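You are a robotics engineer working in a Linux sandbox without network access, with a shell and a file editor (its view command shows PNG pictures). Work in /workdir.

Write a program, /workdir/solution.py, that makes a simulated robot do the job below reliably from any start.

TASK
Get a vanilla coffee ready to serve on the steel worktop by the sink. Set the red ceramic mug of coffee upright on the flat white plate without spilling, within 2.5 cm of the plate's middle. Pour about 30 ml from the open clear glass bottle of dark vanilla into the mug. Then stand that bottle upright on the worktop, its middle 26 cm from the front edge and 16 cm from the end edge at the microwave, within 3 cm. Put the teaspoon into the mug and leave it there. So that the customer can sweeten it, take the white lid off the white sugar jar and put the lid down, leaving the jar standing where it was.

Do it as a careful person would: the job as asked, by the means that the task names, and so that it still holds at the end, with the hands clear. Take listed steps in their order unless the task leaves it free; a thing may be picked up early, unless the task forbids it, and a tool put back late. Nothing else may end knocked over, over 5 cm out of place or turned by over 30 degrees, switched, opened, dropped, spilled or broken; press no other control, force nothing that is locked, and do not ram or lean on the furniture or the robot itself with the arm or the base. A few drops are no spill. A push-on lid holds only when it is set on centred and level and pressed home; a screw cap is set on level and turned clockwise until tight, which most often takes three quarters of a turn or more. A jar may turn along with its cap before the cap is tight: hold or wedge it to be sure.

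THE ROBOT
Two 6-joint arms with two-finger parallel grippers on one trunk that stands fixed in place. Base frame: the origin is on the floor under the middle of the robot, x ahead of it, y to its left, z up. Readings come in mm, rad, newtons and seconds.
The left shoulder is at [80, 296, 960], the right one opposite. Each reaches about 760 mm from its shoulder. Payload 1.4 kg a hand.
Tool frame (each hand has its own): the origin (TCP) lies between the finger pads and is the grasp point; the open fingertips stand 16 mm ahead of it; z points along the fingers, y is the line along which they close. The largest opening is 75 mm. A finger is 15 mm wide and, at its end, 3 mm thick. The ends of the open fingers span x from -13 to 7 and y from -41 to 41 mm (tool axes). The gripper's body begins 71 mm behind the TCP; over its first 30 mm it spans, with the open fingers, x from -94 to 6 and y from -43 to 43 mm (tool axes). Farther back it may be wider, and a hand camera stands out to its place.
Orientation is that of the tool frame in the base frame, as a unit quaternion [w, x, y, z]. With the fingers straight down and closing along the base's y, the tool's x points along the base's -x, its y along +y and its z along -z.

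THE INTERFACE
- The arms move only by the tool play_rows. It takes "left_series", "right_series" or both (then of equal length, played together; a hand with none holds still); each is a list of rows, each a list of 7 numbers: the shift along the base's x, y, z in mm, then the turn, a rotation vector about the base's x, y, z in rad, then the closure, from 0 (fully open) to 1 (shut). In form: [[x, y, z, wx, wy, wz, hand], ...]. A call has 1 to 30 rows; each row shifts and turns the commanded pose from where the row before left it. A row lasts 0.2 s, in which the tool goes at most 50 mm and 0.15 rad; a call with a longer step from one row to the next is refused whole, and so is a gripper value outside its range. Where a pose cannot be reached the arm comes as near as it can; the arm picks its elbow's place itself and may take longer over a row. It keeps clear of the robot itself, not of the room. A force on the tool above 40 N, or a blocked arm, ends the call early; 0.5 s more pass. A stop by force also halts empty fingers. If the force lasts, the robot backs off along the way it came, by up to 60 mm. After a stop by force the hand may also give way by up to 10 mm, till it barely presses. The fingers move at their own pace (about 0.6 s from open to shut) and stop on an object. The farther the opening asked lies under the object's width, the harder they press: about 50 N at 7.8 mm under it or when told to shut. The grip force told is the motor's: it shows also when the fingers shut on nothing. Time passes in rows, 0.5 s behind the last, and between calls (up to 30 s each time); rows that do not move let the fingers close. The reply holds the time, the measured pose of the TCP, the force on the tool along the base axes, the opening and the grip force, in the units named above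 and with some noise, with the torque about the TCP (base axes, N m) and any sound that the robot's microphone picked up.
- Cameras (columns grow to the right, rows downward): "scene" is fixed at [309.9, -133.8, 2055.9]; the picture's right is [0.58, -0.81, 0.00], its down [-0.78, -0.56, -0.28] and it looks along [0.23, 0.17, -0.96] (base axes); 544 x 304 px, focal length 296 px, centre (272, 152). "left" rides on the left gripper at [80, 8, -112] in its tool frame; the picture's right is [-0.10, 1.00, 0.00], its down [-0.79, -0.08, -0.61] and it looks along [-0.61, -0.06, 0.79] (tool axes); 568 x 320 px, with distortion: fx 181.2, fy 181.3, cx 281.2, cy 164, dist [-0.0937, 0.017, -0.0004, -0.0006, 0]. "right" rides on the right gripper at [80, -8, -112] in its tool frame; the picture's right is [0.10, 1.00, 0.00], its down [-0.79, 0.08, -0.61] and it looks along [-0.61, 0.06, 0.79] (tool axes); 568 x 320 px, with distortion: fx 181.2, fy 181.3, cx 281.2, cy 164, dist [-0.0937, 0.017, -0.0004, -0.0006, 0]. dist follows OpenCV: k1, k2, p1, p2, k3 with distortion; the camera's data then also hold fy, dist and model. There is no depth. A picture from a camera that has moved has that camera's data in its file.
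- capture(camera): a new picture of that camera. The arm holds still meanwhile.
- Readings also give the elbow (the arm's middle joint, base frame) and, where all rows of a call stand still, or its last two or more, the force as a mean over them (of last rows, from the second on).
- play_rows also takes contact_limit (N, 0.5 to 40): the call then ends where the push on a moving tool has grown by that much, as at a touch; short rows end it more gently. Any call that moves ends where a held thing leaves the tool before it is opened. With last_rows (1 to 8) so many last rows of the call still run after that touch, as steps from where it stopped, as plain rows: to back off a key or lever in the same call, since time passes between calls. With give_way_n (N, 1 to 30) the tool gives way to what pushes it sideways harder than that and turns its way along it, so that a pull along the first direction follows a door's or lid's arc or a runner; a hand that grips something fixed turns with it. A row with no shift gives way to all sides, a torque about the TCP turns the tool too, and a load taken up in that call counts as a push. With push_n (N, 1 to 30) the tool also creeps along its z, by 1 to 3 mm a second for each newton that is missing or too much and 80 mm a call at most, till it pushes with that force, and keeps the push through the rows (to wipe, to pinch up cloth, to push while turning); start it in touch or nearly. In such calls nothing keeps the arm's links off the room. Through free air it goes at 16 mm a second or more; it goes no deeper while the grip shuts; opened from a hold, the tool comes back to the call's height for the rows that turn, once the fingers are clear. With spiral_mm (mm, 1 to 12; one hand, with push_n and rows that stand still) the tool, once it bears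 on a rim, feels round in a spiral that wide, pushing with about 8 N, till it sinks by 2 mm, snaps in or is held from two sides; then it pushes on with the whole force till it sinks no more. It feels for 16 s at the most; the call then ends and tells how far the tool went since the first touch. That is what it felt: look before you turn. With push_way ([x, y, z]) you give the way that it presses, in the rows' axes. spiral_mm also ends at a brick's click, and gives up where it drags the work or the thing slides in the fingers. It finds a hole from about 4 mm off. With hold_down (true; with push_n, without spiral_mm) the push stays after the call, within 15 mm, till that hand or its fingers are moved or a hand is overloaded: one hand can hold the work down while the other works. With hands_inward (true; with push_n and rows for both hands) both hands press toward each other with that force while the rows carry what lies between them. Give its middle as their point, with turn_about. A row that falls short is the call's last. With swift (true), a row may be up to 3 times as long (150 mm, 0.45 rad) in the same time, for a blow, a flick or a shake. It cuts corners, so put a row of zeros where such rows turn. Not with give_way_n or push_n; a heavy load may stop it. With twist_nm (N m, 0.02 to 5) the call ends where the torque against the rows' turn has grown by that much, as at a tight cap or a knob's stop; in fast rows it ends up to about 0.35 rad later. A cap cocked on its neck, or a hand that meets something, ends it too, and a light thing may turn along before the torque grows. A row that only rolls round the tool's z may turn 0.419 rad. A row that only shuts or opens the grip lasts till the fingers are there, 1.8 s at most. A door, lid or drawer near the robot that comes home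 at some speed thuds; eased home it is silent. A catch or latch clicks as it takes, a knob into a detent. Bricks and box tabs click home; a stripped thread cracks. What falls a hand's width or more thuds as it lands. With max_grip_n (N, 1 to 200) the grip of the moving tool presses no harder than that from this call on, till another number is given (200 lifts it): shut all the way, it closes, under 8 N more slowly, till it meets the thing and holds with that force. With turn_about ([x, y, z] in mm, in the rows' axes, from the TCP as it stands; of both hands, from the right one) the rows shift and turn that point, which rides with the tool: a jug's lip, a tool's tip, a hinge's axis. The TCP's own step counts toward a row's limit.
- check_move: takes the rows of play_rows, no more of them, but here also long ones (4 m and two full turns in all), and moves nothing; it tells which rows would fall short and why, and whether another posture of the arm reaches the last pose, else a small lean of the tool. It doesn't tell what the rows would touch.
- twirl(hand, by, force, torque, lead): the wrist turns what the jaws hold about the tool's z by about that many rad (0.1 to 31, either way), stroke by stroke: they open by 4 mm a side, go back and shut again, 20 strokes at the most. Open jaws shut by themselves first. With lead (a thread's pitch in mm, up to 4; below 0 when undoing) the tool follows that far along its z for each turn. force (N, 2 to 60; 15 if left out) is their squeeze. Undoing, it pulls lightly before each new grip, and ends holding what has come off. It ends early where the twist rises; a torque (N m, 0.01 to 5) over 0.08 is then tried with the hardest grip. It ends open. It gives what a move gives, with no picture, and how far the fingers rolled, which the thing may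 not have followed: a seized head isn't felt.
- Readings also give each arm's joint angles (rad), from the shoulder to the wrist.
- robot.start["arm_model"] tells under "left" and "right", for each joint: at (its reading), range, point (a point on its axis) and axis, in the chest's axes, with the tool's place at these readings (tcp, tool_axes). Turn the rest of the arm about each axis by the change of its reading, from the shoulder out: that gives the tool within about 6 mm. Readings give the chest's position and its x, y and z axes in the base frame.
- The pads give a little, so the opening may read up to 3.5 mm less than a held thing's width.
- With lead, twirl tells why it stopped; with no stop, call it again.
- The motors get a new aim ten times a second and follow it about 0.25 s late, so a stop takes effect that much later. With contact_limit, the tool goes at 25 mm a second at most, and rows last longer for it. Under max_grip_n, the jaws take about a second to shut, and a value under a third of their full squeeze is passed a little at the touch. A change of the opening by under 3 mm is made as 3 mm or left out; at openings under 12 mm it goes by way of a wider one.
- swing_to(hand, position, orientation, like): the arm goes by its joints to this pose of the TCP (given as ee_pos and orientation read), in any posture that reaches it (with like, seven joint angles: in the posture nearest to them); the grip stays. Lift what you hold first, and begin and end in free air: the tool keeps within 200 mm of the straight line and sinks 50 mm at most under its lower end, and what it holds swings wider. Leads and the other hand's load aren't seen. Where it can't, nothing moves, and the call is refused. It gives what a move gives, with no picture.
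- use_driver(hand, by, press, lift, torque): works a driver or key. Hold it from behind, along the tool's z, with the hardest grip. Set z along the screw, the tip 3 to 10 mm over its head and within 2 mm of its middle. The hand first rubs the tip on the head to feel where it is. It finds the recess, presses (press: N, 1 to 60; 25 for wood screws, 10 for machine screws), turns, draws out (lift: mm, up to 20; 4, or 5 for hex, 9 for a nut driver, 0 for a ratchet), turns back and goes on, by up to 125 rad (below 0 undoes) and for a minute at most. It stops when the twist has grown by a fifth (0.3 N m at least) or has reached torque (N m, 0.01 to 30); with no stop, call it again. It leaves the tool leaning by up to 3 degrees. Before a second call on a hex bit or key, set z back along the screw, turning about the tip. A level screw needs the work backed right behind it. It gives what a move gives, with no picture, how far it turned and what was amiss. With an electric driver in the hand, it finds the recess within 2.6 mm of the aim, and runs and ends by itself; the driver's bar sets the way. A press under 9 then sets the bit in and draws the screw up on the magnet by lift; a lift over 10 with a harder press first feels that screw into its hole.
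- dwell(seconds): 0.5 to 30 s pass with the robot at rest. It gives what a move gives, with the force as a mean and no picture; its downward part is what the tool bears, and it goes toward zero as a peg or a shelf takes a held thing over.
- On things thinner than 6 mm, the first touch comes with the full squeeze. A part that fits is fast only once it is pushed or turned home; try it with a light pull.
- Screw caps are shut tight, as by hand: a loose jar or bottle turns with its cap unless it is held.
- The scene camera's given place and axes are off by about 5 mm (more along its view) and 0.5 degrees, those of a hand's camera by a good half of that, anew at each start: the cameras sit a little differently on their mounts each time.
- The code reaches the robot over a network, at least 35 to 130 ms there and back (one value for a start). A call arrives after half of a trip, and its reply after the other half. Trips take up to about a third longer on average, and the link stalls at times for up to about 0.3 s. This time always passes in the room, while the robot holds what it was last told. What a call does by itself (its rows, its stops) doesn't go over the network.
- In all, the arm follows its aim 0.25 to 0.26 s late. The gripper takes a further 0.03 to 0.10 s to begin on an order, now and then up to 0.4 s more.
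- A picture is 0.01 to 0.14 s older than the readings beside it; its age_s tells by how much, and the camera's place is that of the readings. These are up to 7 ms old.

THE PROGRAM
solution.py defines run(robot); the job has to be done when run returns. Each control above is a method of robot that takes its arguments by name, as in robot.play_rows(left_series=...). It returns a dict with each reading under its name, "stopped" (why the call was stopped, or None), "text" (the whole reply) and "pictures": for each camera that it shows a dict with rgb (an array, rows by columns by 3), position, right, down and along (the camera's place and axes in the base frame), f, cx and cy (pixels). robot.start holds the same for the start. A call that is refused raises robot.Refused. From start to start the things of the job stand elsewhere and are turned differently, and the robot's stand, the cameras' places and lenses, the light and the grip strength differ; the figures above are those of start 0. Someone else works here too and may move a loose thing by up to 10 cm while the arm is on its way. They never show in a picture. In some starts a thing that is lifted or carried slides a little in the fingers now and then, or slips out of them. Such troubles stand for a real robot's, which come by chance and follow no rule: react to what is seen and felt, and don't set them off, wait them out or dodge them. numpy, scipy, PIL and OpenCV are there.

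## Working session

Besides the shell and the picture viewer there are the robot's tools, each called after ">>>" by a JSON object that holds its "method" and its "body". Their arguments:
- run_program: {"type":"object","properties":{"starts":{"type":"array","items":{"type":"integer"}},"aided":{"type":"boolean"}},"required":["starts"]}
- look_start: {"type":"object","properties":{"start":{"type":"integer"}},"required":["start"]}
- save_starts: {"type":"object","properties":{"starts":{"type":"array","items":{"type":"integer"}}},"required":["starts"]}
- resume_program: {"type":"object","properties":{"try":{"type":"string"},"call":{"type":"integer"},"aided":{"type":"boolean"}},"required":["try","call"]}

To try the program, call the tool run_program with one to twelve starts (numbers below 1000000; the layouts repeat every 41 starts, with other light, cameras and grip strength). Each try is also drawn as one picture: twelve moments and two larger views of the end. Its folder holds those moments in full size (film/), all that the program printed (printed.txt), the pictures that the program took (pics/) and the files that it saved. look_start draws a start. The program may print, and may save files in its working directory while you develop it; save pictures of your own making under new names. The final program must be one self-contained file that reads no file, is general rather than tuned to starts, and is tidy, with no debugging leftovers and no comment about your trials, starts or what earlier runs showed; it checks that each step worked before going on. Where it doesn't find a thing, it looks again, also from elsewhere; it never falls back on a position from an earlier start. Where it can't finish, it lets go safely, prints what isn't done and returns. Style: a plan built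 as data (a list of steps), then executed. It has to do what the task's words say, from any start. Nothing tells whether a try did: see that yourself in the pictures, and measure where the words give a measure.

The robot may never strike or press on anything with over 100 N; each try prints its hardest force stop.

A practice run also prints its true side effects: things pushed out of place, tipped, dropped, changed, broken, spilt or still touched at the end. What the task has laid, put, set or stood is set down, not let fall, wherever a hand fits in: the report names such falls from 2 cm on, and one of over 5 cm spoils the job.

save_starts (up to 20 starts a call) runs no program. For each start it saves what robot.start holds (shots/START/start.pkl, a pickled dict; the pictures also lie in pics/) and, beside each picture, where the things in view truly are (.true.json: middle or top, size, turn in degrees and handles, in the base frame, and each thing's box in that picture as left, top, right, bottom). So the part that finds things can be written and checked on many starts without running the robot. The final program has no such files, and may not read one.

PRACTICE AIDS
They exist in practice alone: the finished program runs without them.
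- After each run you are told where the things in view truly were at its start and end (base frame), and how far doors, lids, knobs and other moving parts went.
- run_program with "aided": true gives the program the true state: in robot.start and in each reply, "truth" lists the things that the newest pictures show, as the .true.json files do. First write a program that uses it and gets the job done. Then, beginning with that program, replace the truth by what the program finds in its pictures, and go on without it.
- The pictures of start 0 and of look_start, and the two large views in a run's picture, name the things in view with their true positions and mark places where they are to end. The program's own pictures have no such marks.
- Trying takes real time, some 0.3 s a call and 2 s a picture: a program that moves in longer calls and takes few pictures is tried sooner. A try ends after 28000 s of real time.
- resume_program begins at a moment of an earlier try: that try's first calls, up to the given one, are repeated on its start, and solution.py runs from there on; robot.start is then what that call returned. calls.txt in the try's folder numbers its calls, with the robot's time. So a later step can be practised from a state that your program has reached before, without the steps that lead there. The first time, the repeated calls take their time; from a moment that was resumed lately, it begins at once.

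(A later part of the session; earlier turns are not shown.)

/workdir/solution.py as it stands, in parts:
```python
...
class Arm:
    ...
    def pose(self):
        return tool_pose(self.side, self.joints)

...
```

```bash
cd /workdir; cat src/d_world.py; cat off.py offall.sh dv.py rl.py lay.py mont.py
```

```text
# ---------------------------------------------------------------- what stands where

# The things in the order in which they are sought, with the least score that counts as seen.
LEAST = {"plate": 0.4, "mug": 0.35, "soap": 0.22, "jar": 0.22, "open jar": 0.2, "bowl": 0.22,
         "bottle": 0.17, "lid": 0.25, "spoon": 0.45, "cap": 0.25}
LANDMARKS = ("plate", "mug", "soap", "jar", "bottle")


@dataclass(eq=False)
class Thing:
    """A thing for as long as it stays in one place."""
    name: str
    pose: np.ndarray
    seen: bool = False      # whether pictures bear this place out

    @property
    def shape(self):
        return SHAPES[self.name]

    @property
    def middle(self):
        return origin(self.pose @ shift(z=self.shape.height / 2))

    @property
    def upright(self):
        return self.pose[2, 2] > 0.9

    def balls(self):
        return placed(self.pose, self.shape.balls())


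class World:
    """Keeps the cameras' errors and the things' places in agreement with the pictures."""

    def __init__(self, robot, arms):
        self.robot, self.arms = robot, arms
        self.cameras = {name: Camera(name, arms.get(name)) for name in ("scene", *arms)}
        self.views = []         # the latest pictures
        self.things = {}        # by name; what a hand holds is not among them
        self.corner = None      # where the worktop's front edge meets its end edge

    def take(self, camera):
        picture = self.robot.capture(camera=camera)["pictures"][camera]
        return View(self.cameras[camera], picture, np.vstack([arm.balls() for arm in self.arms.values()]))

    def put(self, name, pose, seen=False):
        self.things[name] = Thing(name, pose, seen)

    def other(self, arm):
        return next(other for other in self.arms.values() if other is not arm)

    def on_worktop(self, x, y, margin):
        """Whether places lie this far inside the flat part between the microwave and the sink."""
        depth, length = x - self.corner[0], self.corner[1] - y
        return ((depth > margin) & (depth < 570 - margin) & (length > margin) &
                ((length < 760 - margin) | (depth < 80 - margin)))

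    def find_corner(self):
        front = worktop_edge(self.views, 0, np.arange(200, 700, 2.0), (-400, 200))
        end = worktop_edge(self.views, 1, np.arange(820, 0, -2.0), (front + 10, front + 400))
        self.corner = np.array([front, end])

    def find_all(self, names):
        """Seeks the things all over the worktop, and corrects the cameras by what they show."""
        before, sightings = self.things, []
        self.things = {name: thing for name, thing in before.items() if name not in names}
        self.adjust([], (4, 3, 2, 1.5, 1, 0.7, 0.5, 0.4))
        self.find_corner()
        for name in (name for name in LEAST if name in names):
            pose, score = self.search(name, self.corner + (0, -850), self.corner + (610, 0))
            if name in before and name != "spoon":
                pose[:3, :3] = before[name].pose[:3, :3]
            self.put(name, pose, score > LEAST[name])
            thing = self.things[name]
            if thing.seen and name in LANDMARKS:
                steps = [(view, self.sight(thing, view)) for view in self.views]
                sightings += [(thing, view, placed(inv(view.pose), thing.middle[None] + step)[0])
                              for view, step in steps if step is not None]
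                self.adjust(sightings, (0.5, 0.4, 0.4))
        self.find_corner()
        self.find_handle()

    def adjust(self, sightings, slacks):
        """Corrects the cameras and the things' places together, by robust least squares."""
        cameras = list(self.cameras.values())
        ends = np.cumsum([0] + [len(camera.errors) for camera in cameras])
        slots = {camera: slice(*ends[index:index + 2]) for index, camera in enumerate(cameras)}
        things = list(dict.fromkeys(thing for thing, _, _ in sightings))
        spread = np.concatenate([camera.spread for camera in cameras] + [np.full(2 * len(things), 15.0)])
        for slack in slacks:
            errors = np.concatenate([camera.errors for camera in cameras] + [np.zeros(2 * len(things))])
            terms = []
            for view in self.views:
                slope = np.zeros((3, len(spread)))
                slope[:, slots[view.camera]] = view.turns
                terms.append((slope, *view.squareness(slack)))
            for thing, view, sighting in sightings:
                ray = view.pose[:3, :3] @ sighting
                slope = np.zeros((3, len(spread)))
                slope[:, slots[view.camera]] = view.shifts + np.radians(np.cross(view.turns.T, ray).T)
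                slope[:2, ends[-1] + 2 * things.index(thing):][:, :2] = -np.eye(2)
                miss, firm = origin(view.pose) + ray - thing.middle, firmness(view, thing, ray)
                terms.append((slope, miss, firm / (1 + miss @ firm @ miss / 9)))
            change = -np.linalg.solve(
                np.diag(spread ** -2) + sum(slope.T @ firm @ slope for slope, _, firm in terms),
                errors / spread ** 2 + sum(slope.T @ firm @ miss for slope, miss, firm in terms))
            for camera in cameras:
                camera.correct(change[slots[camera]])
            for thing, step in zip(things, change[ends[-1]:].reshape(-1, 2)):
                thing.pose = shift(*step) @ thing.pose
            for view in self.views:
                view.locate()

    def ranges(self, view, name):
        """The view's range map of the arms and of all things but the named one."""
        others = [thing for thing in self.things.values() if thing.name != name]
        for thing in others:
            if thing not in view.shadows:
                view.shadows[thing] = view.range_map(thing.balls())
        shadows = np.min([view.screened + 1e4] + [view.shadows[thing] for thing in others], axis=0)
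        if SHAPES[name].radius < 20:        # a small thing is lost next to a large one's outline
            shadows = cv2.erode(shadows, np.ones((3, 3))) - 60
        return np.minimum(view.screened, shadows)

    def shown(self, thing, view):
        """The share of the thing that the view would show."""
        return edge_fit(view, thing.shape, thing.pose[None], self.ranges(view, thing.name))[1][0]

    def scorer(self, name, views, fine=1):
        """A function that tells how well the views bear out the thing at each of some poses."""
        shape, ranges = SHAPES[name], [self.ranges(view, name) for view in views]

        def score(poses):
            fit, shown = np.sum([edge_fit(view, shape, poses, screen, fine)
                                 for view, screen in zip(views, ranges)], axis=0)
            colour = sum(colour_fit(view, shape, poses, screen) for view, screen in zip(views, ranges))
            share = 0.67 if name == "spoon" else 0.33
            inside = self.on_worktop(poses[:, 0, 3], poses[:, 1, 3], -5) | (name != "spoon")
            return inside * 1.5 * ((1 - share) * fit + share * colour) / (0.7 * shown + 0.1 + 0.3 * len(views))
        return score

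    def search(self, name, low, high):
        """The best pose for a thing between two corners of the worktop, and its score."""
        shape, score = SHAPES[name], self.scorer(name, self.views)
        x, y = combos(*(np.arange(start, end, 6.0) for start, end in zip(low, high)))
        poses, free = shift(x, y, TOP), self.on_worktop(x, y, -5)
        for other in self.things.values():
            distance = apart(poses, other.pose)
            if (name, other.name) == ("mug", "plate"):
                poses[distance < 80, 2, 3] += PLATE_FLOOR
            elif other.name not in (name, "spoon") and other.pose[2, 3] < TOP + 2:
                free &= distance > 0.8 * (shape.radius + other.shape.radius)
        poses = poses[free]
        if shape.colour:
            probe = SPOON_BOWL if name == "spoon" else shape
            colour = sum(colour_fit(view, probe, poses, self.ranges(view, name)) for view in self.views)
            poses = poses[np.argsort(-colour)[:120 if name == "spoon" else 2000]]
        if name == "spoon":
            poses = (poses[:, None] @ turn(2, np.arange(0, 360, 6))).reshape(-1, 4, 4)
        scores = np.concatenate([score(part) for part in np.array_split(poses, len(poses) // 2000 + 1)])
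        found = []
        for _ in range(4):
            pose = poses[scores.argmax()]
            scores[apart(poses, pose) < 20] = -1
            found.append(self.polish(name, self.views, pose))
        return max(found, key=lambda pair: pair[1])

    def polish(self, name, views, pose):
        """The best pose close to the given one, and its score."""
        score = self.scorer(name, views, 2)

        def moved(trials):
            return shift(*trials.T[:2]) @ pose @ turn(2, trials.T[2] * (name == "spoon"))
        pose = moved(best_fit(lambda trials: score(moved(trials)), [4] * 3, 4, 64))
        return pose, score(pose[None])[0]

    def sight(self, thing, view, spread=5.0):
        """The step from the thing's place to where this one view puts it; None if it does not show."""
        ranges, shape = self.ranges(view, thing.name), thing.shape

        def score(steps):
            poses = shift(*steps.T) @ thing.pose
            fit, shown = edge_fit(view, shape, poses, ranges, 2)
            return (fit / np.maximum(shown, 0.6) + 0.3 * colour_fit(view, shape, poses, ranges)
                    - 0.004 * ((steps / spread) ** 2).sum(1))
        if self.shown(thing, view) < 0.55:
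            return None
        step = best_fit(score, [spread] * 3)
        return step if score(step[None])[0] > 0.3 else None

    def close_up(self, thing, view):
        """The thing's pose as the hand with this camera will meet it; None if it does not show."""
        step = self.sight(thing, view)
        if step is None:
            return None
        firm = firmness(view, thing, thing.middle - origin(view.pose))
        return shift(*np.linalg.solve(firm + np.eye(3) / 9, firm @ step)) @ thing.pose

    def find_handle(self):
        """Turns the mug to where red stands out from its body."""
        mug, angles = self.things["mug"], np.arange(0, 360, 5)
        votes = 0.1 * cos(angles)
        for view in self.views:
            points = placed(inv(view.pose) @ mug.pose @ turn(2, angles), HANDLE_BALLS[:, :3])
            pixels = view.project(points)
            red = sampled(view.colours["red"], *pixels) * view.shows(points, *pixels, view.screened)
            votes += (red - np.maximum(np.roll(red, 5, 0), np.roll(red, -5, 0))).mean(1).clip(0)
        mug.pose = mug.pose @ turn(2, angles[votes.argmax()])

    def recheck(self, thing):
        """Follows a thing by the latest pictures; tells whether it is no longer where it was."""
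        name, place = thing.name, origin(thing.pose)[:2]
        views = [view for view in self.views if self.shown(thing, view) > 0.5]
        if not views:
            return False
        pose, score = self.polish(name, views, thing.pose)
        if score < 1.5 * LEAST[name]:
            elsewhere, better = self.search(name, place - 125, place + 125)
            if better > max(1.3 * score, LEAST[name]):
                pose, score = elsewhere, better
                if name != "spoon":
                    pose[:3, :3] = thing.pose[:3, :3]
        was_seen, thing.seen = thing.seen, score > LEAST[name]
        if thing.seen and apart(pose, thing.pose) > (8 if was_seen else 0):
            self.put(name, pose, True)
        return thing.seen and apart(pose, thing.pose) > 8

    def look(self):
        """Looks with all cameras; tells whether anything was moved."""
        self.views = [self.take(camera) for camera in self.cameras]
        moved = [self.recheck(thing) for thing in list(self.things.values()) if thing.upright]
        if "mug" in self.things:
            self.find_handle()
        return any(moved)

    def glance(self, name, camera):
        """Like look, but one camera's picture will do if it plainly shows the thing in its place."""
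        thing, view = self.things[name], self.take(camera)
        if self.shown(thing, view) > 0.5:
            pose, score = self.polish(name, [view], thing.pose)
            if score > 1.5 * LEAST[name] and apart(pose, thing.pose) < 8:
                self.views = [view]
                return False
        return self.look()

    def latest(self, camera):
        return next(view for view in self.views if view.camera.name == camera)


def firmness(view, thing, ray):
    """How firmly a sighting along this ray fixes a thing: well across the ray, less along it."""
    distance = norm(ray)
    pixel = distance / view.focal[0]
    across = np.hypot(0.5 * pixel, 0.7)
    along = np.hypot(0.5 * pixel / thing.shape.radius, 0.015) * distance
    lengthwise = np.outer(ray, ray) / distance ** 2
    return (np.eye(3) - lengthwise) / across ** 2 + lengthwise / along ** 2
"""offline planner test with a kinematic fake"""
from dv import *
import dv,pickle,io,contextlib
class Fake:
    class Refused(Exception): pass
    def __init__(s,lay):
        s.start=pickle.load(open(f'shots/{lay}/start.pkl','rb'));s.n=0;s.rows=0;s.notes=[]
    def play_rows(s,**kw):
        (k,rows),=kw.items();side=k.split('_')[0];a=s.job.arms[side];rows=np.array(rows);s.n+=1;s.rows+=len(rows)
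        assert len(rows)<=30 and norm(rows[:,:3],axis=1).max()<=50 and norm(rows[:,3:6],axis=1).max()<=.15,(len(rows),norm(rows[:,:3],axis=1).max(),norm(rows[:,3:6],axis=1).max())
        aims=sys._getframe(1).f_locals['aims'];q=aims[-1]-a.pull*a.give(a.target)
        f=sys._getframe(1);st=[]
        while f: st.append(f.f_code.co_name);L=f.f_locals if f.f_code.co_name=='touch_down' else None;f=f.f_back;q=a.read if L and 'depth' in L else q
        if 'open_jar' in st and 'bear' in st and a.pull>8: q=a.read+[0,-3,0,0,0,0]
        sg=SIDES[side];ang=np.radians([-sg*q[0],q[1],0,q[2],q[3],90+sg*q[4],-sg*q[5]])
        op=a.gap if a.gap>0 else (np.mean(a.grasp.width) if a.grasp else 0)
        return {side+'_joint angles':ang,side+'_opening':op,'stopped':None}
def sim(lay,seed=0,jit=8):
    rng=np.random.default_rng(seed*100+lay);T=layout(lay);r=Fake(lay);j=Job(r);r.job=j;w=j.world
    c=np.array(T['brown vanilla cap']['centre'][:2])+[-150,70];w.corner=c
    for n in('plate','mug','jar','bottle','spoon','cap'):
        t=T[NAMES[n]];w.put(n,shift(*(truepos(t,n)+rng.uniform(-jit,jit,2)*(n!='cap')*(seed>0)),TOP)@turn(2,t['yaw'] if n in('mug','spoon') else 0),True)
    w.put('soap',shift(*(c+[550,-600]),TOP),True);w.put('bowl',shift(*(c+[500,-380]),TOP),True)
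    for a in j.arms.values():
        a.offsets=rng.normal(size=6)*[.6,.7,.9,2,2.5,3]*(seed>0);a.follow(mirrored(a.side,HOME))
    def look():
        for t in w.things.values(): t.seen=True
        return False
    w.look=look;w.glance=lambda *a:False;w.latest=lambda c:None;w.take=lambda c:None;w.close_up=lambda t,v:t.pose
    d=[50.]
    def cd(v,m): d[0]-=2;return d[0]
    dv.coffee_depth=cd
    out=[];pk=j.close_on
    def close_on(name,ch):
        if ch.arm: out.append(f"{name[:3]}{ch.arm.side[0].upper()}{np.degrees(np.arcsin(-ch.grasp.tool[2,2])):.0f}:{ch.merit:.0f}")
        return pk(name,ch)
    j.close_on=close_on
    t=time.time()
    try:
        for st in PLAN[1:]:
            if not st.is_done(j): st.do(j);j.review()
            assert st.is_done(j),st.words
    except Trouble as e: out.append('FAIL '+st.words[:12]+': '+str(e))
    return j,f"{lay:2d} "+' '.join(out)+f" | {r.n} {time.time()-t:.0f}s"
def main():
    seed=int(sys.argv[1])
    for lay in map(int,sys.argv[2:]): print(sim(lay,seed)[1],flush=True)
def top(w,extra=(),side=False,size=1.0):
    """top view (x up, y left) of things and ball sets"""
    im=np.full((int(700*size),int(1000*size),3),255,np.uint8)
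    def P(x,y): return (int((550-y)*size),int((850-x)*size))
    for p in posts_of(w,None): cv2.circle(im,P(p[0],p[1]),int(p[3]*size),(0,0,0),2 if p[2]>TOP+50 else 1)
    cv2.line(im,P(w.corner[0],w.corner[1]),P(w.corner[0],-500),(0,0,0));cv2.line(im,P(w.corner[0],w.corner[1]),P(900,w.corner[1]),(0,0,0))
    for B,c in extra:
        for b in B.reshape(-1,4): cv2.circle(im,P(b[0],b[1]),int(b[3]*size),c,1)
    return im
def staged(lay,seed=0,upto='mug'):
    rng=np.random.default_rng(seed*100+lay);T=layout(lay);r=Fake(lay);j=Job(r);r.job=j;w=j.world
    c=np.array(T['brown vanilla cap']['centre'][:2])+[-150,70];w.corner=c
    for n in('plate','mug','jar','bottle','spoon','cap'):
        t=T[NAMES[n]];w.put(n,shift(*truepos(t,n),TOP)@turn(2,t['yaw'] if n in('mug','spoon') else 0),True)
    w.put('soap',shift(*(c+[550,-600]),TOP),True);w.put('bowl',shift(*(c+[500,-380]),TOP),True)
    for a in j.arms.values(): a.follow(mirrored(a.side,HOME))
    if upto: w.put('mug',shift(*origin(w.things['plate'].pose)[:2],TOP+9)@turn(2,120),True)
    return j,w,*j.arms.values()
def why(sp,poses):
    q,room=solve_joints(sp.arm.side,poses,sp.arm.offsets)
    if room.min()<.3:
        i=room.argmin();d=np.minimum(q[i]-LOWEST,HIGHEST-q[i]);return f'j{d.argmin()+1}' if d.min()<.3 else 'far%.0f'%-room.min()
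    B=arm_balls(sp.arm.side,q,sp.opening,sp.load).reshape(-1,4);P=B.T[:3];g={}
    for n,b in zip('sink tap beyond trolley micro wall stand mast'.split(),sp.boxes[1:]): g[n]=(box_gap(P,b)-B[:,3]).min()
    for p in sp.posts: g['p%d'%(p[2]-TOP)]=min(g.get('p%d'%(p[2]-TOP),1e3),(post_gap(P,p)-B[:,3]).min())
    g['arm']=ball_gaps(B,sp.others);k=min(g,key=g.get);return f'{k}:{g[k]:.0f}'
if __name__=='__main__': main()
export OMP_NUM_THREADS=1 OPENBLAS_NUM_THREADS=1
python off.py $1 $(seq 0 20) > /tmp/o1.txt 2>&1 &
python off.py $1 $(seq 21 40) > /tmp/o2.txt 2>&1; wait; cat /tmp/o1.txt /tmp/o2.txt
import sys,time,glob
from rl import *
from mont import mont
from lay import layout
for f in sorted(glob.glob('/workdir/src/[a-y]_*.py')): exec(compile(open(f).read(),f,'exec'))
np.set_printoptions(precision=1,suppress=True,linewidth=200)
NAMES={'mug':'mug','plate':'side plate','bottle':'vanilla bottle','jar':'sugar jar','cap':'brown vanilla cap','spoon':'teaspoon','lid':'white sugar lid'}
def truepos(t,n):
    c=np.array(t['centre'][:2],float)
    if n=='mug': c-=19*np.array([cos(t['yaw']),sin(t['yaw'])])
    if n=='spoon': c+=48*np.array([cos(t['yaw']),sin(t['yaw'])])
    return c
class Feed:
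    def capture(self,camera): return self.o
def survey_views(run):
    L=rlog(run);readings=dict(L[0][2]);arms={s:Arm(None,s,readings) for s in SIDES};f=Feed();w=World(f,arms)
    for n,kw,o,tag in L[1:]:
        if n=='capture': f.o=o;w.take(kw['camera'])
        else: readings.update(o)
    w.adjust((4,3,2,1.5,1,.7,.5,.4))
    return w
def draw(v,items,mask=False,scale=1):
    im=v.rgb[:,:,::-1].astype(np.uint8).copy()
    if mask:
        m=cv2.resize(v.screened,(v.width,v.height),interpolation=0)<9000;im[m]=im[m]//2+np.array([80,40,0],np.uint8)
    im=cv2.resize(im,None,fx=scale,fy=scale,interpolation=cv2.INTER_CUBIC)
    for shape,pose in items:
        local=(inv(v.pose)@pose)[None];eye=origin(inv(local))
        P,_,F=shape.outline(eye,2);P=placed(local,P);F=F>0;a,r=v.project(P)
        for x,y in zip(a[F],r[F]):
            if -9<x<999 and -9<y<999: cv2.circle(im,(int((x+.5)*scale),int((y+.5)*scale)),0 if scale<2 else 1,(0,255,255),-1)
    return im if v.camera.name=='scene' else im[::-1,::-1]
import pickle,cv2,numpy as np
def rlog(run):
    L=pickle.load(open(f'/workdir/runs/{run}/log.pkl','rb'))
    for n,kw,o,tag in L:
        for p in o['pictures'].values(): p['rgb']=cv2.imdecode(np.frombuffer(p['rgb'],np.uint8),-1)
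    return L
import json,pickle,glob,numpy as np
def layout(s):
    T={}
    for ss in (s,s+41):
        for f in glob.glob(f'/workdir/shots/{ss}/pics/*.true.json'):
            for x in json.load(open(f))['things']: T.setdefault(x['name'],x)
    return T
if __name__=='__main__':
    for s in range(41):
        T=layout(s);d=pickle.load(open(f'shots/{s}/start.pkl','rb'))
        c=T.get('brown vanilla cap')
        o=f"{s:2d} "+(f"{c['centre'][0]-150:.0f},{c['centre'][1]+70:.0f}" if c else '???')+' '
        for n in ['mug','side plate','vanilla bottle','teaspoon','sugar jar']:
            x=T.get(n)
            o+=f"|{x['centre'][0]:.0f},{x['centre'][1]-(19 if n=='mug' else 0):.0f}"+(f" y{x['yaw']:.0f}" if n=='teaspoon' else '') if x else '|none'
        print(o,np.round(d['left_ee_pos'],-1)[[0,2]].astype(int))
import cv2,numpy as np,pickle,sys
def mont(ims,cols,labels=None):
    h=max(i.shape[0] for i in ims); w=max(i.shape[1] for i in ims)
    rows=(len(ims)+cols-1)//cols
    out=np.zeros((rows*h,cols*w,3),np.uint8)
    for k,i in enumerate(ims):
        r,c=divmod(k,cols); out[r*h:r*h+i.shape[0],c*w:c*w+i.shape[1]]=i
        if labels: cv2.putText(out,str(labels[k]),(c*w+4,r*h+16),0,0.5,(0,255,255),1)
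    return out
if __name__=='__main__':
    for g in range(3):
        ss=list(range(g*12,g*12+12))
        ims=[pickle.load(open(f'shots/{s}/start.pkl','rb'))['pictures']['scene']['rgb'][:,:,::-1] for s in ss]
        cv2.imwrite(f'v/m{g}.png',mont(ims,3,ss))
    im=pickle.load(open(f'shots/0/start.pkl','rb'))['pictures']['scene']['rgb'][:,:,::-1]
    cv2.imwrite('v/s0.png',cv2.resize(im,None,fx=3,fy=3,interpolation=cv2.INTER_CUBIC))
```

```bash
cd /workdir; cat > src/z_dev.py <<'EOF'


import pickle as _pickle, time as _time, traceback as _tb
class _Recorder:
    def __init__(self, robot):
        self.robot, self.Refused, self.start = robot, robot.Refused, robot.start
        self.log = [("start", {}, self._pack(robot.start), {})]
    def _pack(self, reply):
        out = dict(reply)
        out["pictures"] = {c: {**p, "rgb": cv2.imencode(".png", np.ascontiguousarray(p["rgb"]))[1].tobytes()} for c, p in (reply.get("pictures") or {}).items()}
        return out
    def __getattr__(self, name):
        def call(**kw):
            t = _time.time()
            reply = getattr(self.robot, name)(**kw)
            self.log.append((name, kw, self._pack(reply), dict(_tag(), real=_time.time() - t)))
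            return reply
        return call
def _tag():
    import sys
    f = sys._getframe(2); names = []; info = {}
    while f:
        names.append(f.f_code.co_name)
        if f.f_code.co_name == "play" and "self" in f.f_locals:
            a = f.f_locals["self"]
            info.update(side=a.side, aim=np.array(f.f_locals["aims"][-1]), before=np.array(a.aim), offsets=a.offsets.copy(),
                        held=a.held, pull=a.pull, trim=a.trim.copy(), target=np.array(a.target), gap=a.gap,
                        grasp=a.grasp and a.grasp.tool)
        if f.f_code.co_name == "attempt":
            j = f.f_locals["job"]; w = j.world
            info.update(things={n: (t.pose.copy(), t.seen) for n, t in w.things.items()}, corner=w.corner,
                        errors={n: c.errors.copy() for n, c in w.cameras.items()}, poured=j.poured,
                        arms={s: dict(held=a.held, grasp=a.grasp and a.grasp.tool, joints=a.joints, opening=a.opening) for s, a in w.arms.items()})
        if f.f_code.co_name == "pour":
            info.update({k: f.f_locals[k] for k in ("tilt", "watched", "depth") if k in f.f_locals})
        f = f.f_back
    info["stack"] = [n for n in names[::-1] if not n.startswith(("<", "_"))]
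    return info
_run = run
def run(robot):
    rec = _Recorder(robot); t = _time.time(); c = _time.process_time()
    try:
        _run(rec)
    except Exception:
        print(_tb.format_exc()[-900:])
    finally:
        _pickle.dump(rec.log, open("log.pkl", "wb"))
        print("calls", len(rec.log), "real %.0f cpu %.0f" % (_time.time() - t, _time.process_time() - c))
EOF
cat > build.sh <<'EOF'
cd /workdir; cat src/[a-y]_*.py src/z_dev.py > solution.py; python -c "import solution"
EOF
bash build.sh
```

```text
(no output)
```

>>> {"method": "run_program", "body": {"starts": [0]}}

```text
start 0: the program ran to its end; ended at 570 s after 417 calls; force stops 0; side effects: none; picture: runs/017_start0/film.png
truly, at the start (base frame, mm): mug middle [494.0, -123.0, 957.0], turned 90.0 degrees; side plate middle [637.0, 115.0, 920.0], turned -99.0 degrees; vanilla bottle middle [742.0, 365.0, 987.0], turned -108.0 degrees; left back counter worktop top [662.0, 123.0, 910.0], turned -90.0 degrees; teaspoon middle [444.0, 26.0, 917.0], turned 35.0 degrees; sugar jar middle [445.0, 156.0, 978.0], turned -84.0 degrees; white sugar lid middle [445.0, 156.0, 1044.0], turned -84.0 degrees; brown vanilla cap middle [500.0, 430.0, 918.0], turned 90.0 degrees; back counter cupboard door middle [401.0, 178.0, 515.0], turned to 0.0 degrees (shut 0.0, open 94.0)
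truly, at the end (base frame, mm): mug middle [648.0, 117.0, 964.0], turned 49.0 degrees; side plate middle [637.0, 115.0, 920.0], turned -99.0 degrees; vanilla bottle middle [615.0, 333.0, 987.0], turned -108.0 degrees; left back counter worktop top [662.0, 123.0, 910.0], turned -90.0 degrees; teaspoon middle [661.0, 96.0, 990.0], turned 121.0 degrees; sugar jar middle [446.0, 154.0, 978.0], turned -81.0 degrees; white sugar lid middle [433.0, 282.0, 925.0], turned -14.0 degrees; brown vanilla cap middle [500.0, 430.0, 918.0], turned 90.0 degrees
truly, parts that move: back counter cupboard door turns from 0 (shut) to 94 (open) degrees: 0 at the start, 0 to 0 on the way, 0 at the end; microwave power dial turns from 0 (shut) to 180 (open) degrees: 180 at the start, 180 to 180 on the way, 180 at the end; washing-up liquid pump slides from 0 (shut) to 14 (open) mm: -0 at the start, -0 to -0 on the way, -0 at the end; microwave timer dial turns from 0 (shut) to 300 (open) degrees: 0 at the start, 0 to 0 on the way, 0 at the end
Trouble (set the mug on the plate): the left arm was stopped: stopped in row 7 (left hand): the held thing left the tool; the commanded pose is now the measured one
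Trouble (set the mug on the plate): the left arm was stopped: stopped in row 10 (left hand): the held thing left the tool; the commanded pose is now the measured one
All is done.
calls 418 real 2251 cpu 67
```

View /workdir/runs/017_start0/film.png

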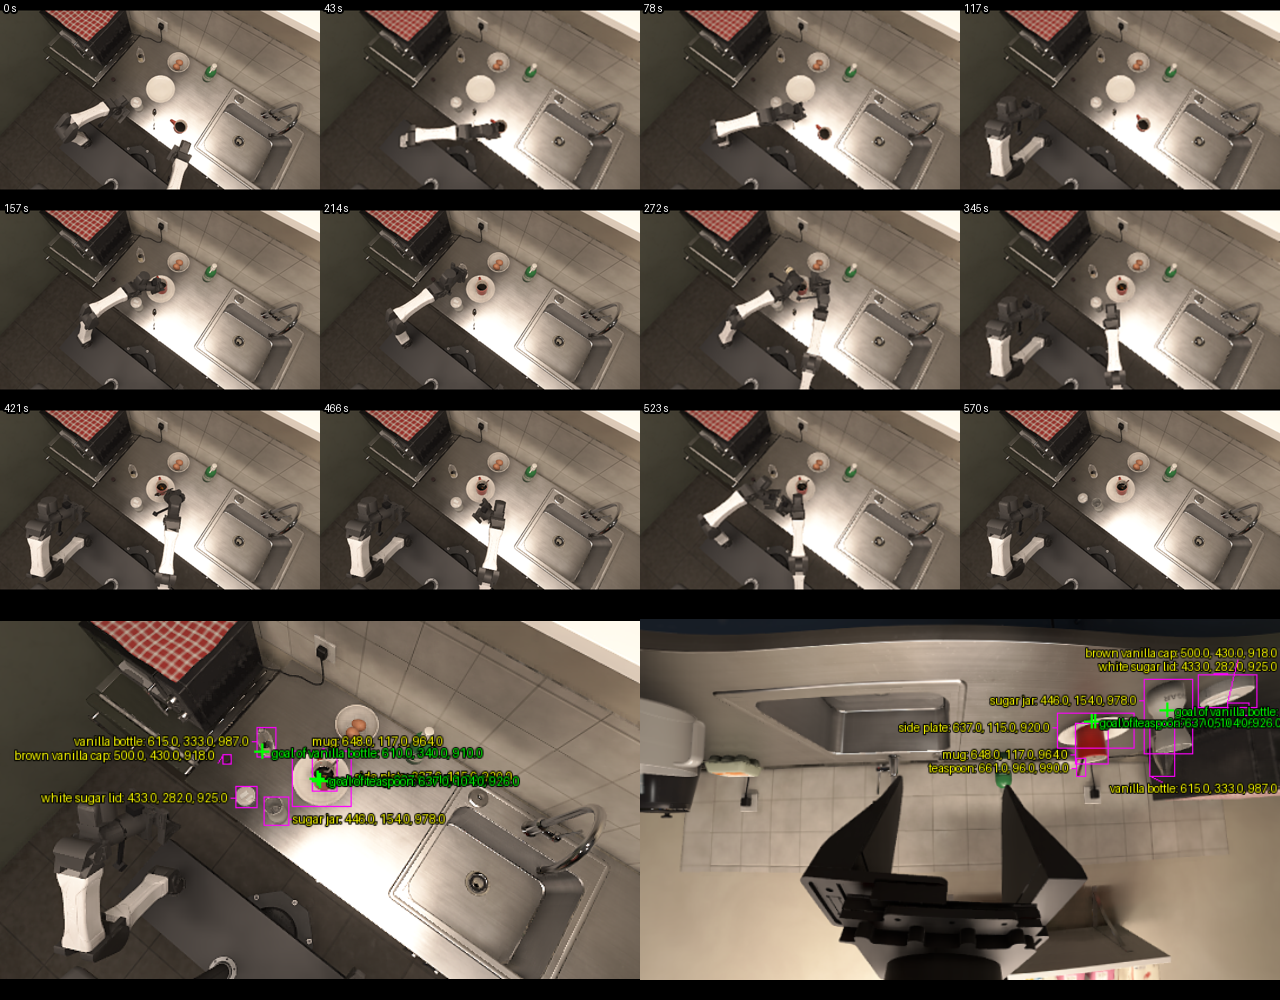

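```bash
cd /workdir; cat > sl.py <<'EOF'
import sys,pickle,numpy as np,itertools
def load(run):
    import glob
    return pickle.load(open(glob.glob(f'/workdir/runs/{run}*/log.pkl')[0],'rb'))
if __name__=='__main__':
    L=load(sys.argv[1]);depth=int(sys.argv[2]) if len(sys.argv)>2 else 4
    def key(e):
        s=e[1][3].get('stack',[]);s=s[s.index('attempt')+1:] if 'attempt' in s else s
        return '/'.join(s[:depth])
    for k,g in itertools.groupby(enumerate(L),key):
        g=list(g);print(g[0][0],k,len(g),'pics',sum(e[0]=='capture' for _,e in g),'real %.0f'%sum(e[3].get('real',0) for _,e in g),'t',g[-1][1][2].get('time'))
EOF
python sl.py 017 2; python - <<'EOF'
from sl import *
L=load('017')
c=[e[3]['real'] for e in L if e[0]=='capture'];print(len(c),np.mean(c),np.sum(c))
p=np.array([(len(list(e[1].values())[0]),e[3]['real'],len(e[2]['pictures'])) for e in L if e[0]=='play_rows']);print(len(p),p.mean(0),p.sum(0));print(np.polyfit(p[:,0],p[:,1],1))
EOF
```

```text
0  1 pics 0 real 0 t 0.0
1 survey/follow 2 pics 0 real 13 t 6.9
3 survey/take 3 pics 3 real 4 t None
6 survey/follow 1 pics 0 real 4 t 10.1
7 survey/take 1 pics 1 real 1 t None
8 survey/follow 1 pics 0 real 5 t 12.8
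9 survey/take 1 pics 1 real 1 t None
10 survey/follow 2 pics 0 real 8 t 17.8
12 survey/take 1 pics 1 real 1 t None
13 survey/follow 1 pics 0 real 6 t 20.5
14 survey/take 1 pics 1 real 1 t None
15 survey/follow 1 pics 0 real 5 t 23.1
16 set_mug/stand 22 pics 3 real 96 t 60.4
38 review/park 5 pics 0 real 49 t 71.2
43 review/look 3 pics 3 real 6 t None
46 set_mug/stand 28 pics 9 real 151 t 107.3
74 review/park 5 pics 0 real 36 t 118.1
79 review/look 3 pics 3 real 5 t None
82 set_mug/stand 42 pics 18 real 193 t 168.0
124 review/park 2 pics 0 real 14 t 173.2
126 review/look 3 pics 3 real 4 t None
129 pour/holding 25 pics 6 real 92 t 205.7
154 pour/carry 16 pics 12 real 64 t None
170 pour/travel 13 pics 9 real 48 t None
183 pour/slide 1 pics 0 real 19 t 236.3
184 pour/settle 2 pics 0 real 9 t 238.6
186 pour/take 1 pics 1 real 2 t None
187 pour/slide 1 pics 0 real 9 t 241.4
188 pour/take 1 pics 1 real 2 t None
189 pour/slide 1 pics 0 real 9 t 244.2
190 pour/take 1 pics 1 real 1 t None
191 pour/slide 1 pics 0 real 10 t 247.0
192 pour/take 1 pics 1 real 1 t None
193 pour/slide 1 pics 0 real 9 t 249.9
194 pour/take 1 pics 1 real 1 t None
195 pour/slide 1 pics 0 real 10 t 252.8
196 pour/take 1 pics 1 real 1 t None
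197 pour/slide 1 pics 0 real 9 t 255.7
198 pour/take 1 pics 1 real 2 t None
199 pour/slide 1 pics 0 real 10 t 258.5
200 pour/take 1 pics 1 real 1 t None
201 pour/slide 1 pics 0 real 9 t 261.1
202 pour/take 1 pics 1 real 1 t None
203 pour/slide 1 pics 0 real 8 t 263.7
204 pour/take 1 pics 1 real 1 t None
205 pour/slide 1 pics 0 real 10 t 266.3
206 pour/take 1 pics 1 real 1 t None
207 pour/slide 1 pics 0 real 10 t 269.0
208 pour/take 1 pics 1 real 2 t None
209 pour/slide 1 pics 0 real 17 t 271.6
210 pour/take 1 pics 1 real 3 t None
211 pour/slide 1 pics 0 real 17 t 274.3
212 pour/take 1 pics 1 real 2 t None
213 pour/slide 1 pics 0 real 18 t 276.9
214 pour/take 1 pics 1 real 1 t None
215 pour/slide 1 pics 0 real 12 t 278.9
216 pour/take 1 pics 1 real 2 t None
217 pour/slide 1 pics 0 real 17 t 281.6
218 pour/take 1 pics 1 real 2 t None
219 pour/slide 1 pics 0 real 26 t 284.2
220 pour/take 1 pics 1 real 4 t None
221 pour/slide 1 pics 0 real 31 t 286.2
222 pour/take 1 pics 1 real 4 t None
223 pour/slide 1 pics 0 real 32 t 288.2
224 pour/take 1 pics 1 real 2 t None
225 pour/slide 2 pics 0 real 52 t 296.5
227 review/park 2 pics 0 real 22 t 302.8
229 review/look 3 pics 3 real 7 t None
232 stand_bottle/stand 10 pics 0 real 72 t 321.6
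242 review/park 2 pics 0 real 15 t 327.1
244 review/look 3 pics 3 real 5 t None
247 dip_spoon/holding 57 pics 9 real 277 t 411.3
304 dip_spoon/travel 15 pics 9 real 67 t None
319 dip_spoon/shift_to 1 pics 0 real 21 t 434.7
320 dip_spoon/settle 3 pics 0 real 15 t 438.2
323 dip_spoon/touch_down 3 pics 0 real 17 t 442.2
326 dip_spoon/let_go 3 pics 0 real 20 t 447.4
329 dip_spoon/take 1 pics 1 real 2 t None
330 review/park 2 pics 0 real 16 t 454.3
332 review/look 3 pics 3 real 4 t None
335 open_jar/close_on 48 pics 12 real 191 t 511.7
383 open_jar/bear 8 pics 0 real 58 t 523.1
391 open_jar/shift_to 1 pics 0 real 16 t 526.2
392 open_jar/bear 1 pics 0 real 21 t 529.0
393 open_jar/let_go 3 pics 0 real 23 t 533.7
396 review/park 2 pics 0 real 22 t 539.8
398 review/look 3 pics 3 real 6 t None
401 lay_lid/put_aside 14 pics 3 real 87 t None
415 review/look 3 pics 3 real 7 t None
142 1.7169706065889816 243.80982613563538
275 [5.97090909 7.07165828 0.        ] [1642.         1944.70602608    0.        ]
[0.73882008 2.66023076]
```

```bash
cd /workdir; ls -la --time-style=full-iso runs | head -30; for d in runs/*; do echo $d $(tail -1 $d/printed.txt | cut -c1-80) $(tail -1 $d/calls.txt | cut -c1-60); done; ls runs/017_start0 runs/017_start0/film; nproc
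```

```text
total 112
drwxr-xr-x 28 agent agent 4096 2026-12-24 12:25:54.217994252 +0000 .
drwxr-xr-x  9 agent agent 4096 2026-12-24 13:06:12.585885645 +0000 ..
drwxr-xr-x  3 agent agent 4096 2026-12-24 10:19:38.534334467 +0000 004_start1
drwxr-xr-x  4 agent agent 4096 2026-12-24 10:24:30.682321347 +0000 005_start0
drwxr-xr-x  4 agent agent 4096 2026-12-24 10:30:42.666304642 +0000 006_start0
drwxr-xr-x  4 agent agent 4096 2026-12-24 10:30:47.166304440 +0000 006_start31
drwxr-xr-x  4 agent agent 4096 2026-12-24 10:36:36.494288752 +0000 007_start0
drwxr-xr-x  4 agent agent 4096 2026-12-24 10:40:01.686279537 +0000 008_start0
drwxr-xr-x  4 agent agent 4096 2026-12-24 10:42:21.474273259 +0000 009_start0
drwxr-xr-x  4 agent agent 4096 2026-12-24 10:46:21.346262487 +0000 010_start0
drwxr-xr-x  4 agent agent 4096 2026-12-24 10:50:37.382250988 +0000 011_start0
drwxr-xr-x  4 agent agent 4096 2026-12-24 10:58:16.606230365 +0000 012_start0
drwxr-xr-x  4 agent agent 4096 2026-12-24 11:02:27.030219119 +0000 013_start0
drwxr-xr-x  4 agent agent 4096 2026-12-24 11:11:32.790194609 +0000 014_start0
drwxr-xr-x  4 agent agent 4096 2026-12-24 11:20:18.182171015 +0000 015_start0
drwxr-xr-x  4 agent agent 4096 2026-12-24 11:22:00.878166403 +0000 015_start17
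drwxr-xr-x  4 agent agent 4096 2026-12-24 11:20:53.766169417 +0000 015_start18
drwxr-xr-x  4 agent agent 4096 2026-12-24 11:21:08.694168746 +0000 015_start2
drwxr-xr-x  4 agent agent 4096 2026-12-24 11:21:04.518168934 +0000 015_start25
drwxr-xr-x  4 agent agent 4096 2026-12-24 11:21:53.762166722 +0000 015_start30
drwxr-xr-x  4 agent agent 4096 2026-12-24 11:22:13.814165822 +0000 015_start34
drwxr-xr-x  4 agent agent 4096 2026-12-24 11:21:05.806168876 +0000 015_start37
drwxr-xr-x  4 agent agent 4096 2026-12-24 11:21:55.030166665 +0000 015_start38
drwxr-xr-x  4 agent agent 4096 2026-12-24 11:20:16.694171081 +0000 015_start6
drwxr-xr-x  4 agent agent 4096 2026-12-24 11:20:25.558170683 +0000 015_start8
drwxr-xr-x  4 agent agent 4096 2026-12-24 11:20:15.390171140 +0000 015_start9
drwxr-xr-x  4 agent agent 4096 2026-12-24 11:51:07.810087950 +0000 016_start0
drwxr-xr-x  4 agent agent 4096 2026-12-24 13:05:44.257886918 +0000 017_start0
runs/004_start1
runs/005_start0 l t22.3 to [ 692. 361. 1010.] err [-5.2 0.3 0.2] [ 0.2 0.4 -0.4] F [-10.2, - 23 22.3 s capture
runs/006_start0 r t126.0 to [ 230. -300. 1130.] err [3.2 0.1 0.2] [ 0.1 -0.3 0.1] F [0.7, 2.8, 93 126.0 s play_rows
runs/006_start31 r t131.8 to [ 230. -300. 1130.] err [3.8 0.2 2.7] [-0.1 -0.3 -0.4] F [0.4, 1.7, 93 131.8 s play_rows
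runs/007_start0 T [('white sug', [437.0, 156.0, 1064.0], -84.0, 2), ('sugar jar', [435.0, 158. 14 15.9 s capture
runs/008_start0 [-1.6, -1.0, -1.2] None ["left joints allow a turn about the tool's z of: [1.92, 27 29.6 s capture
runs/009_start0 obl 1.0281023745418136 20 27.3 s capture
runs/010_start0 [-1.7, 1.4, -6.9] [0.8, 0.7, 6.3] ['left hand out of reach, approached as far as 28 28.7 s capture
runs/011_start0 [-5.7, 6.9, -9.9] [0.6, 0.6, 0.4] [-0.04, -0.02, -0.12] [-0.01, -0.1, 0.02] 65.1 35 42.0 s capture
runs/012_start0 T [('mug', [515.0, -118.0, 957.0], 63.0, 0)] 75 82.5 s capture
runs/013_start0 T [('vanilla b', [412.0, -169.0, 1029.0], -122.0, 68)] 22 32.5 s capture
runs/014_start0 107 [420.0, -173.0, 1074.0] 105 [] [] 60 63.3 s capture
runs/015_start0 calls 16 real 43 cpu 0 15 21.1 s play_rows
runs/015_start17 calls 16 real 45 cpu 0 15 22.2 s play_rows
runs/015_start18 calls 3 real 10 cpu 0 2 5.4 s play_rows
runs/015_start2 calls 16 real 43 cpu 0 15 20.8 s play_rows
runs/015_start25 calls 16 real 41 cpu 0 15 20.9 s play_rows
runs/015_start30 calls 16 real 40 cpu 0 15 20.8 s play_rows
runs/015_start34 calls 16 real 38 cpu 0 15 21.4 s play_rows
runs/015_start37 calls 16 real 40 cpu 0 15 21.4 s play_rows
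runs/015_start38 calls 16 real 38 cpu 0 15 20.1 s play_rows
runs/015_start6 calls 16 real 43 cpu 0 15 21.3 s play_rows
runs/015_start8 calls 16 real 47 cpu 0 15 22.0 s play_rows
runs/015_start9 calls 16 real 39 cpu 0 15 20.6 s play_rows
runs/016_start0 calls 64 real 189 cpu 6 63 98.5 s capture
runs/017_start0 calls 418 real 2251 cpu 67 417 570.1 s capture
runs/017_start0:
calls.txt
film
film.png
log.pkl
pics
printed.txt
solution.py

runs/017_start0/film:
00_0s.png
01_43s.png
02_78s.png
03_117s.png
04_157s.png
05_214s.png
06_272s.png
07_345s.png
08_421s.png
09_466s.png
10_523s.png
11_570s.png
2tail: cannot open 'runs/004_start1/printed.txt' for reading: No such file or directory
tail: cannot open 'runs/004_start1/calls.txt' for reading: No such file or directory
```

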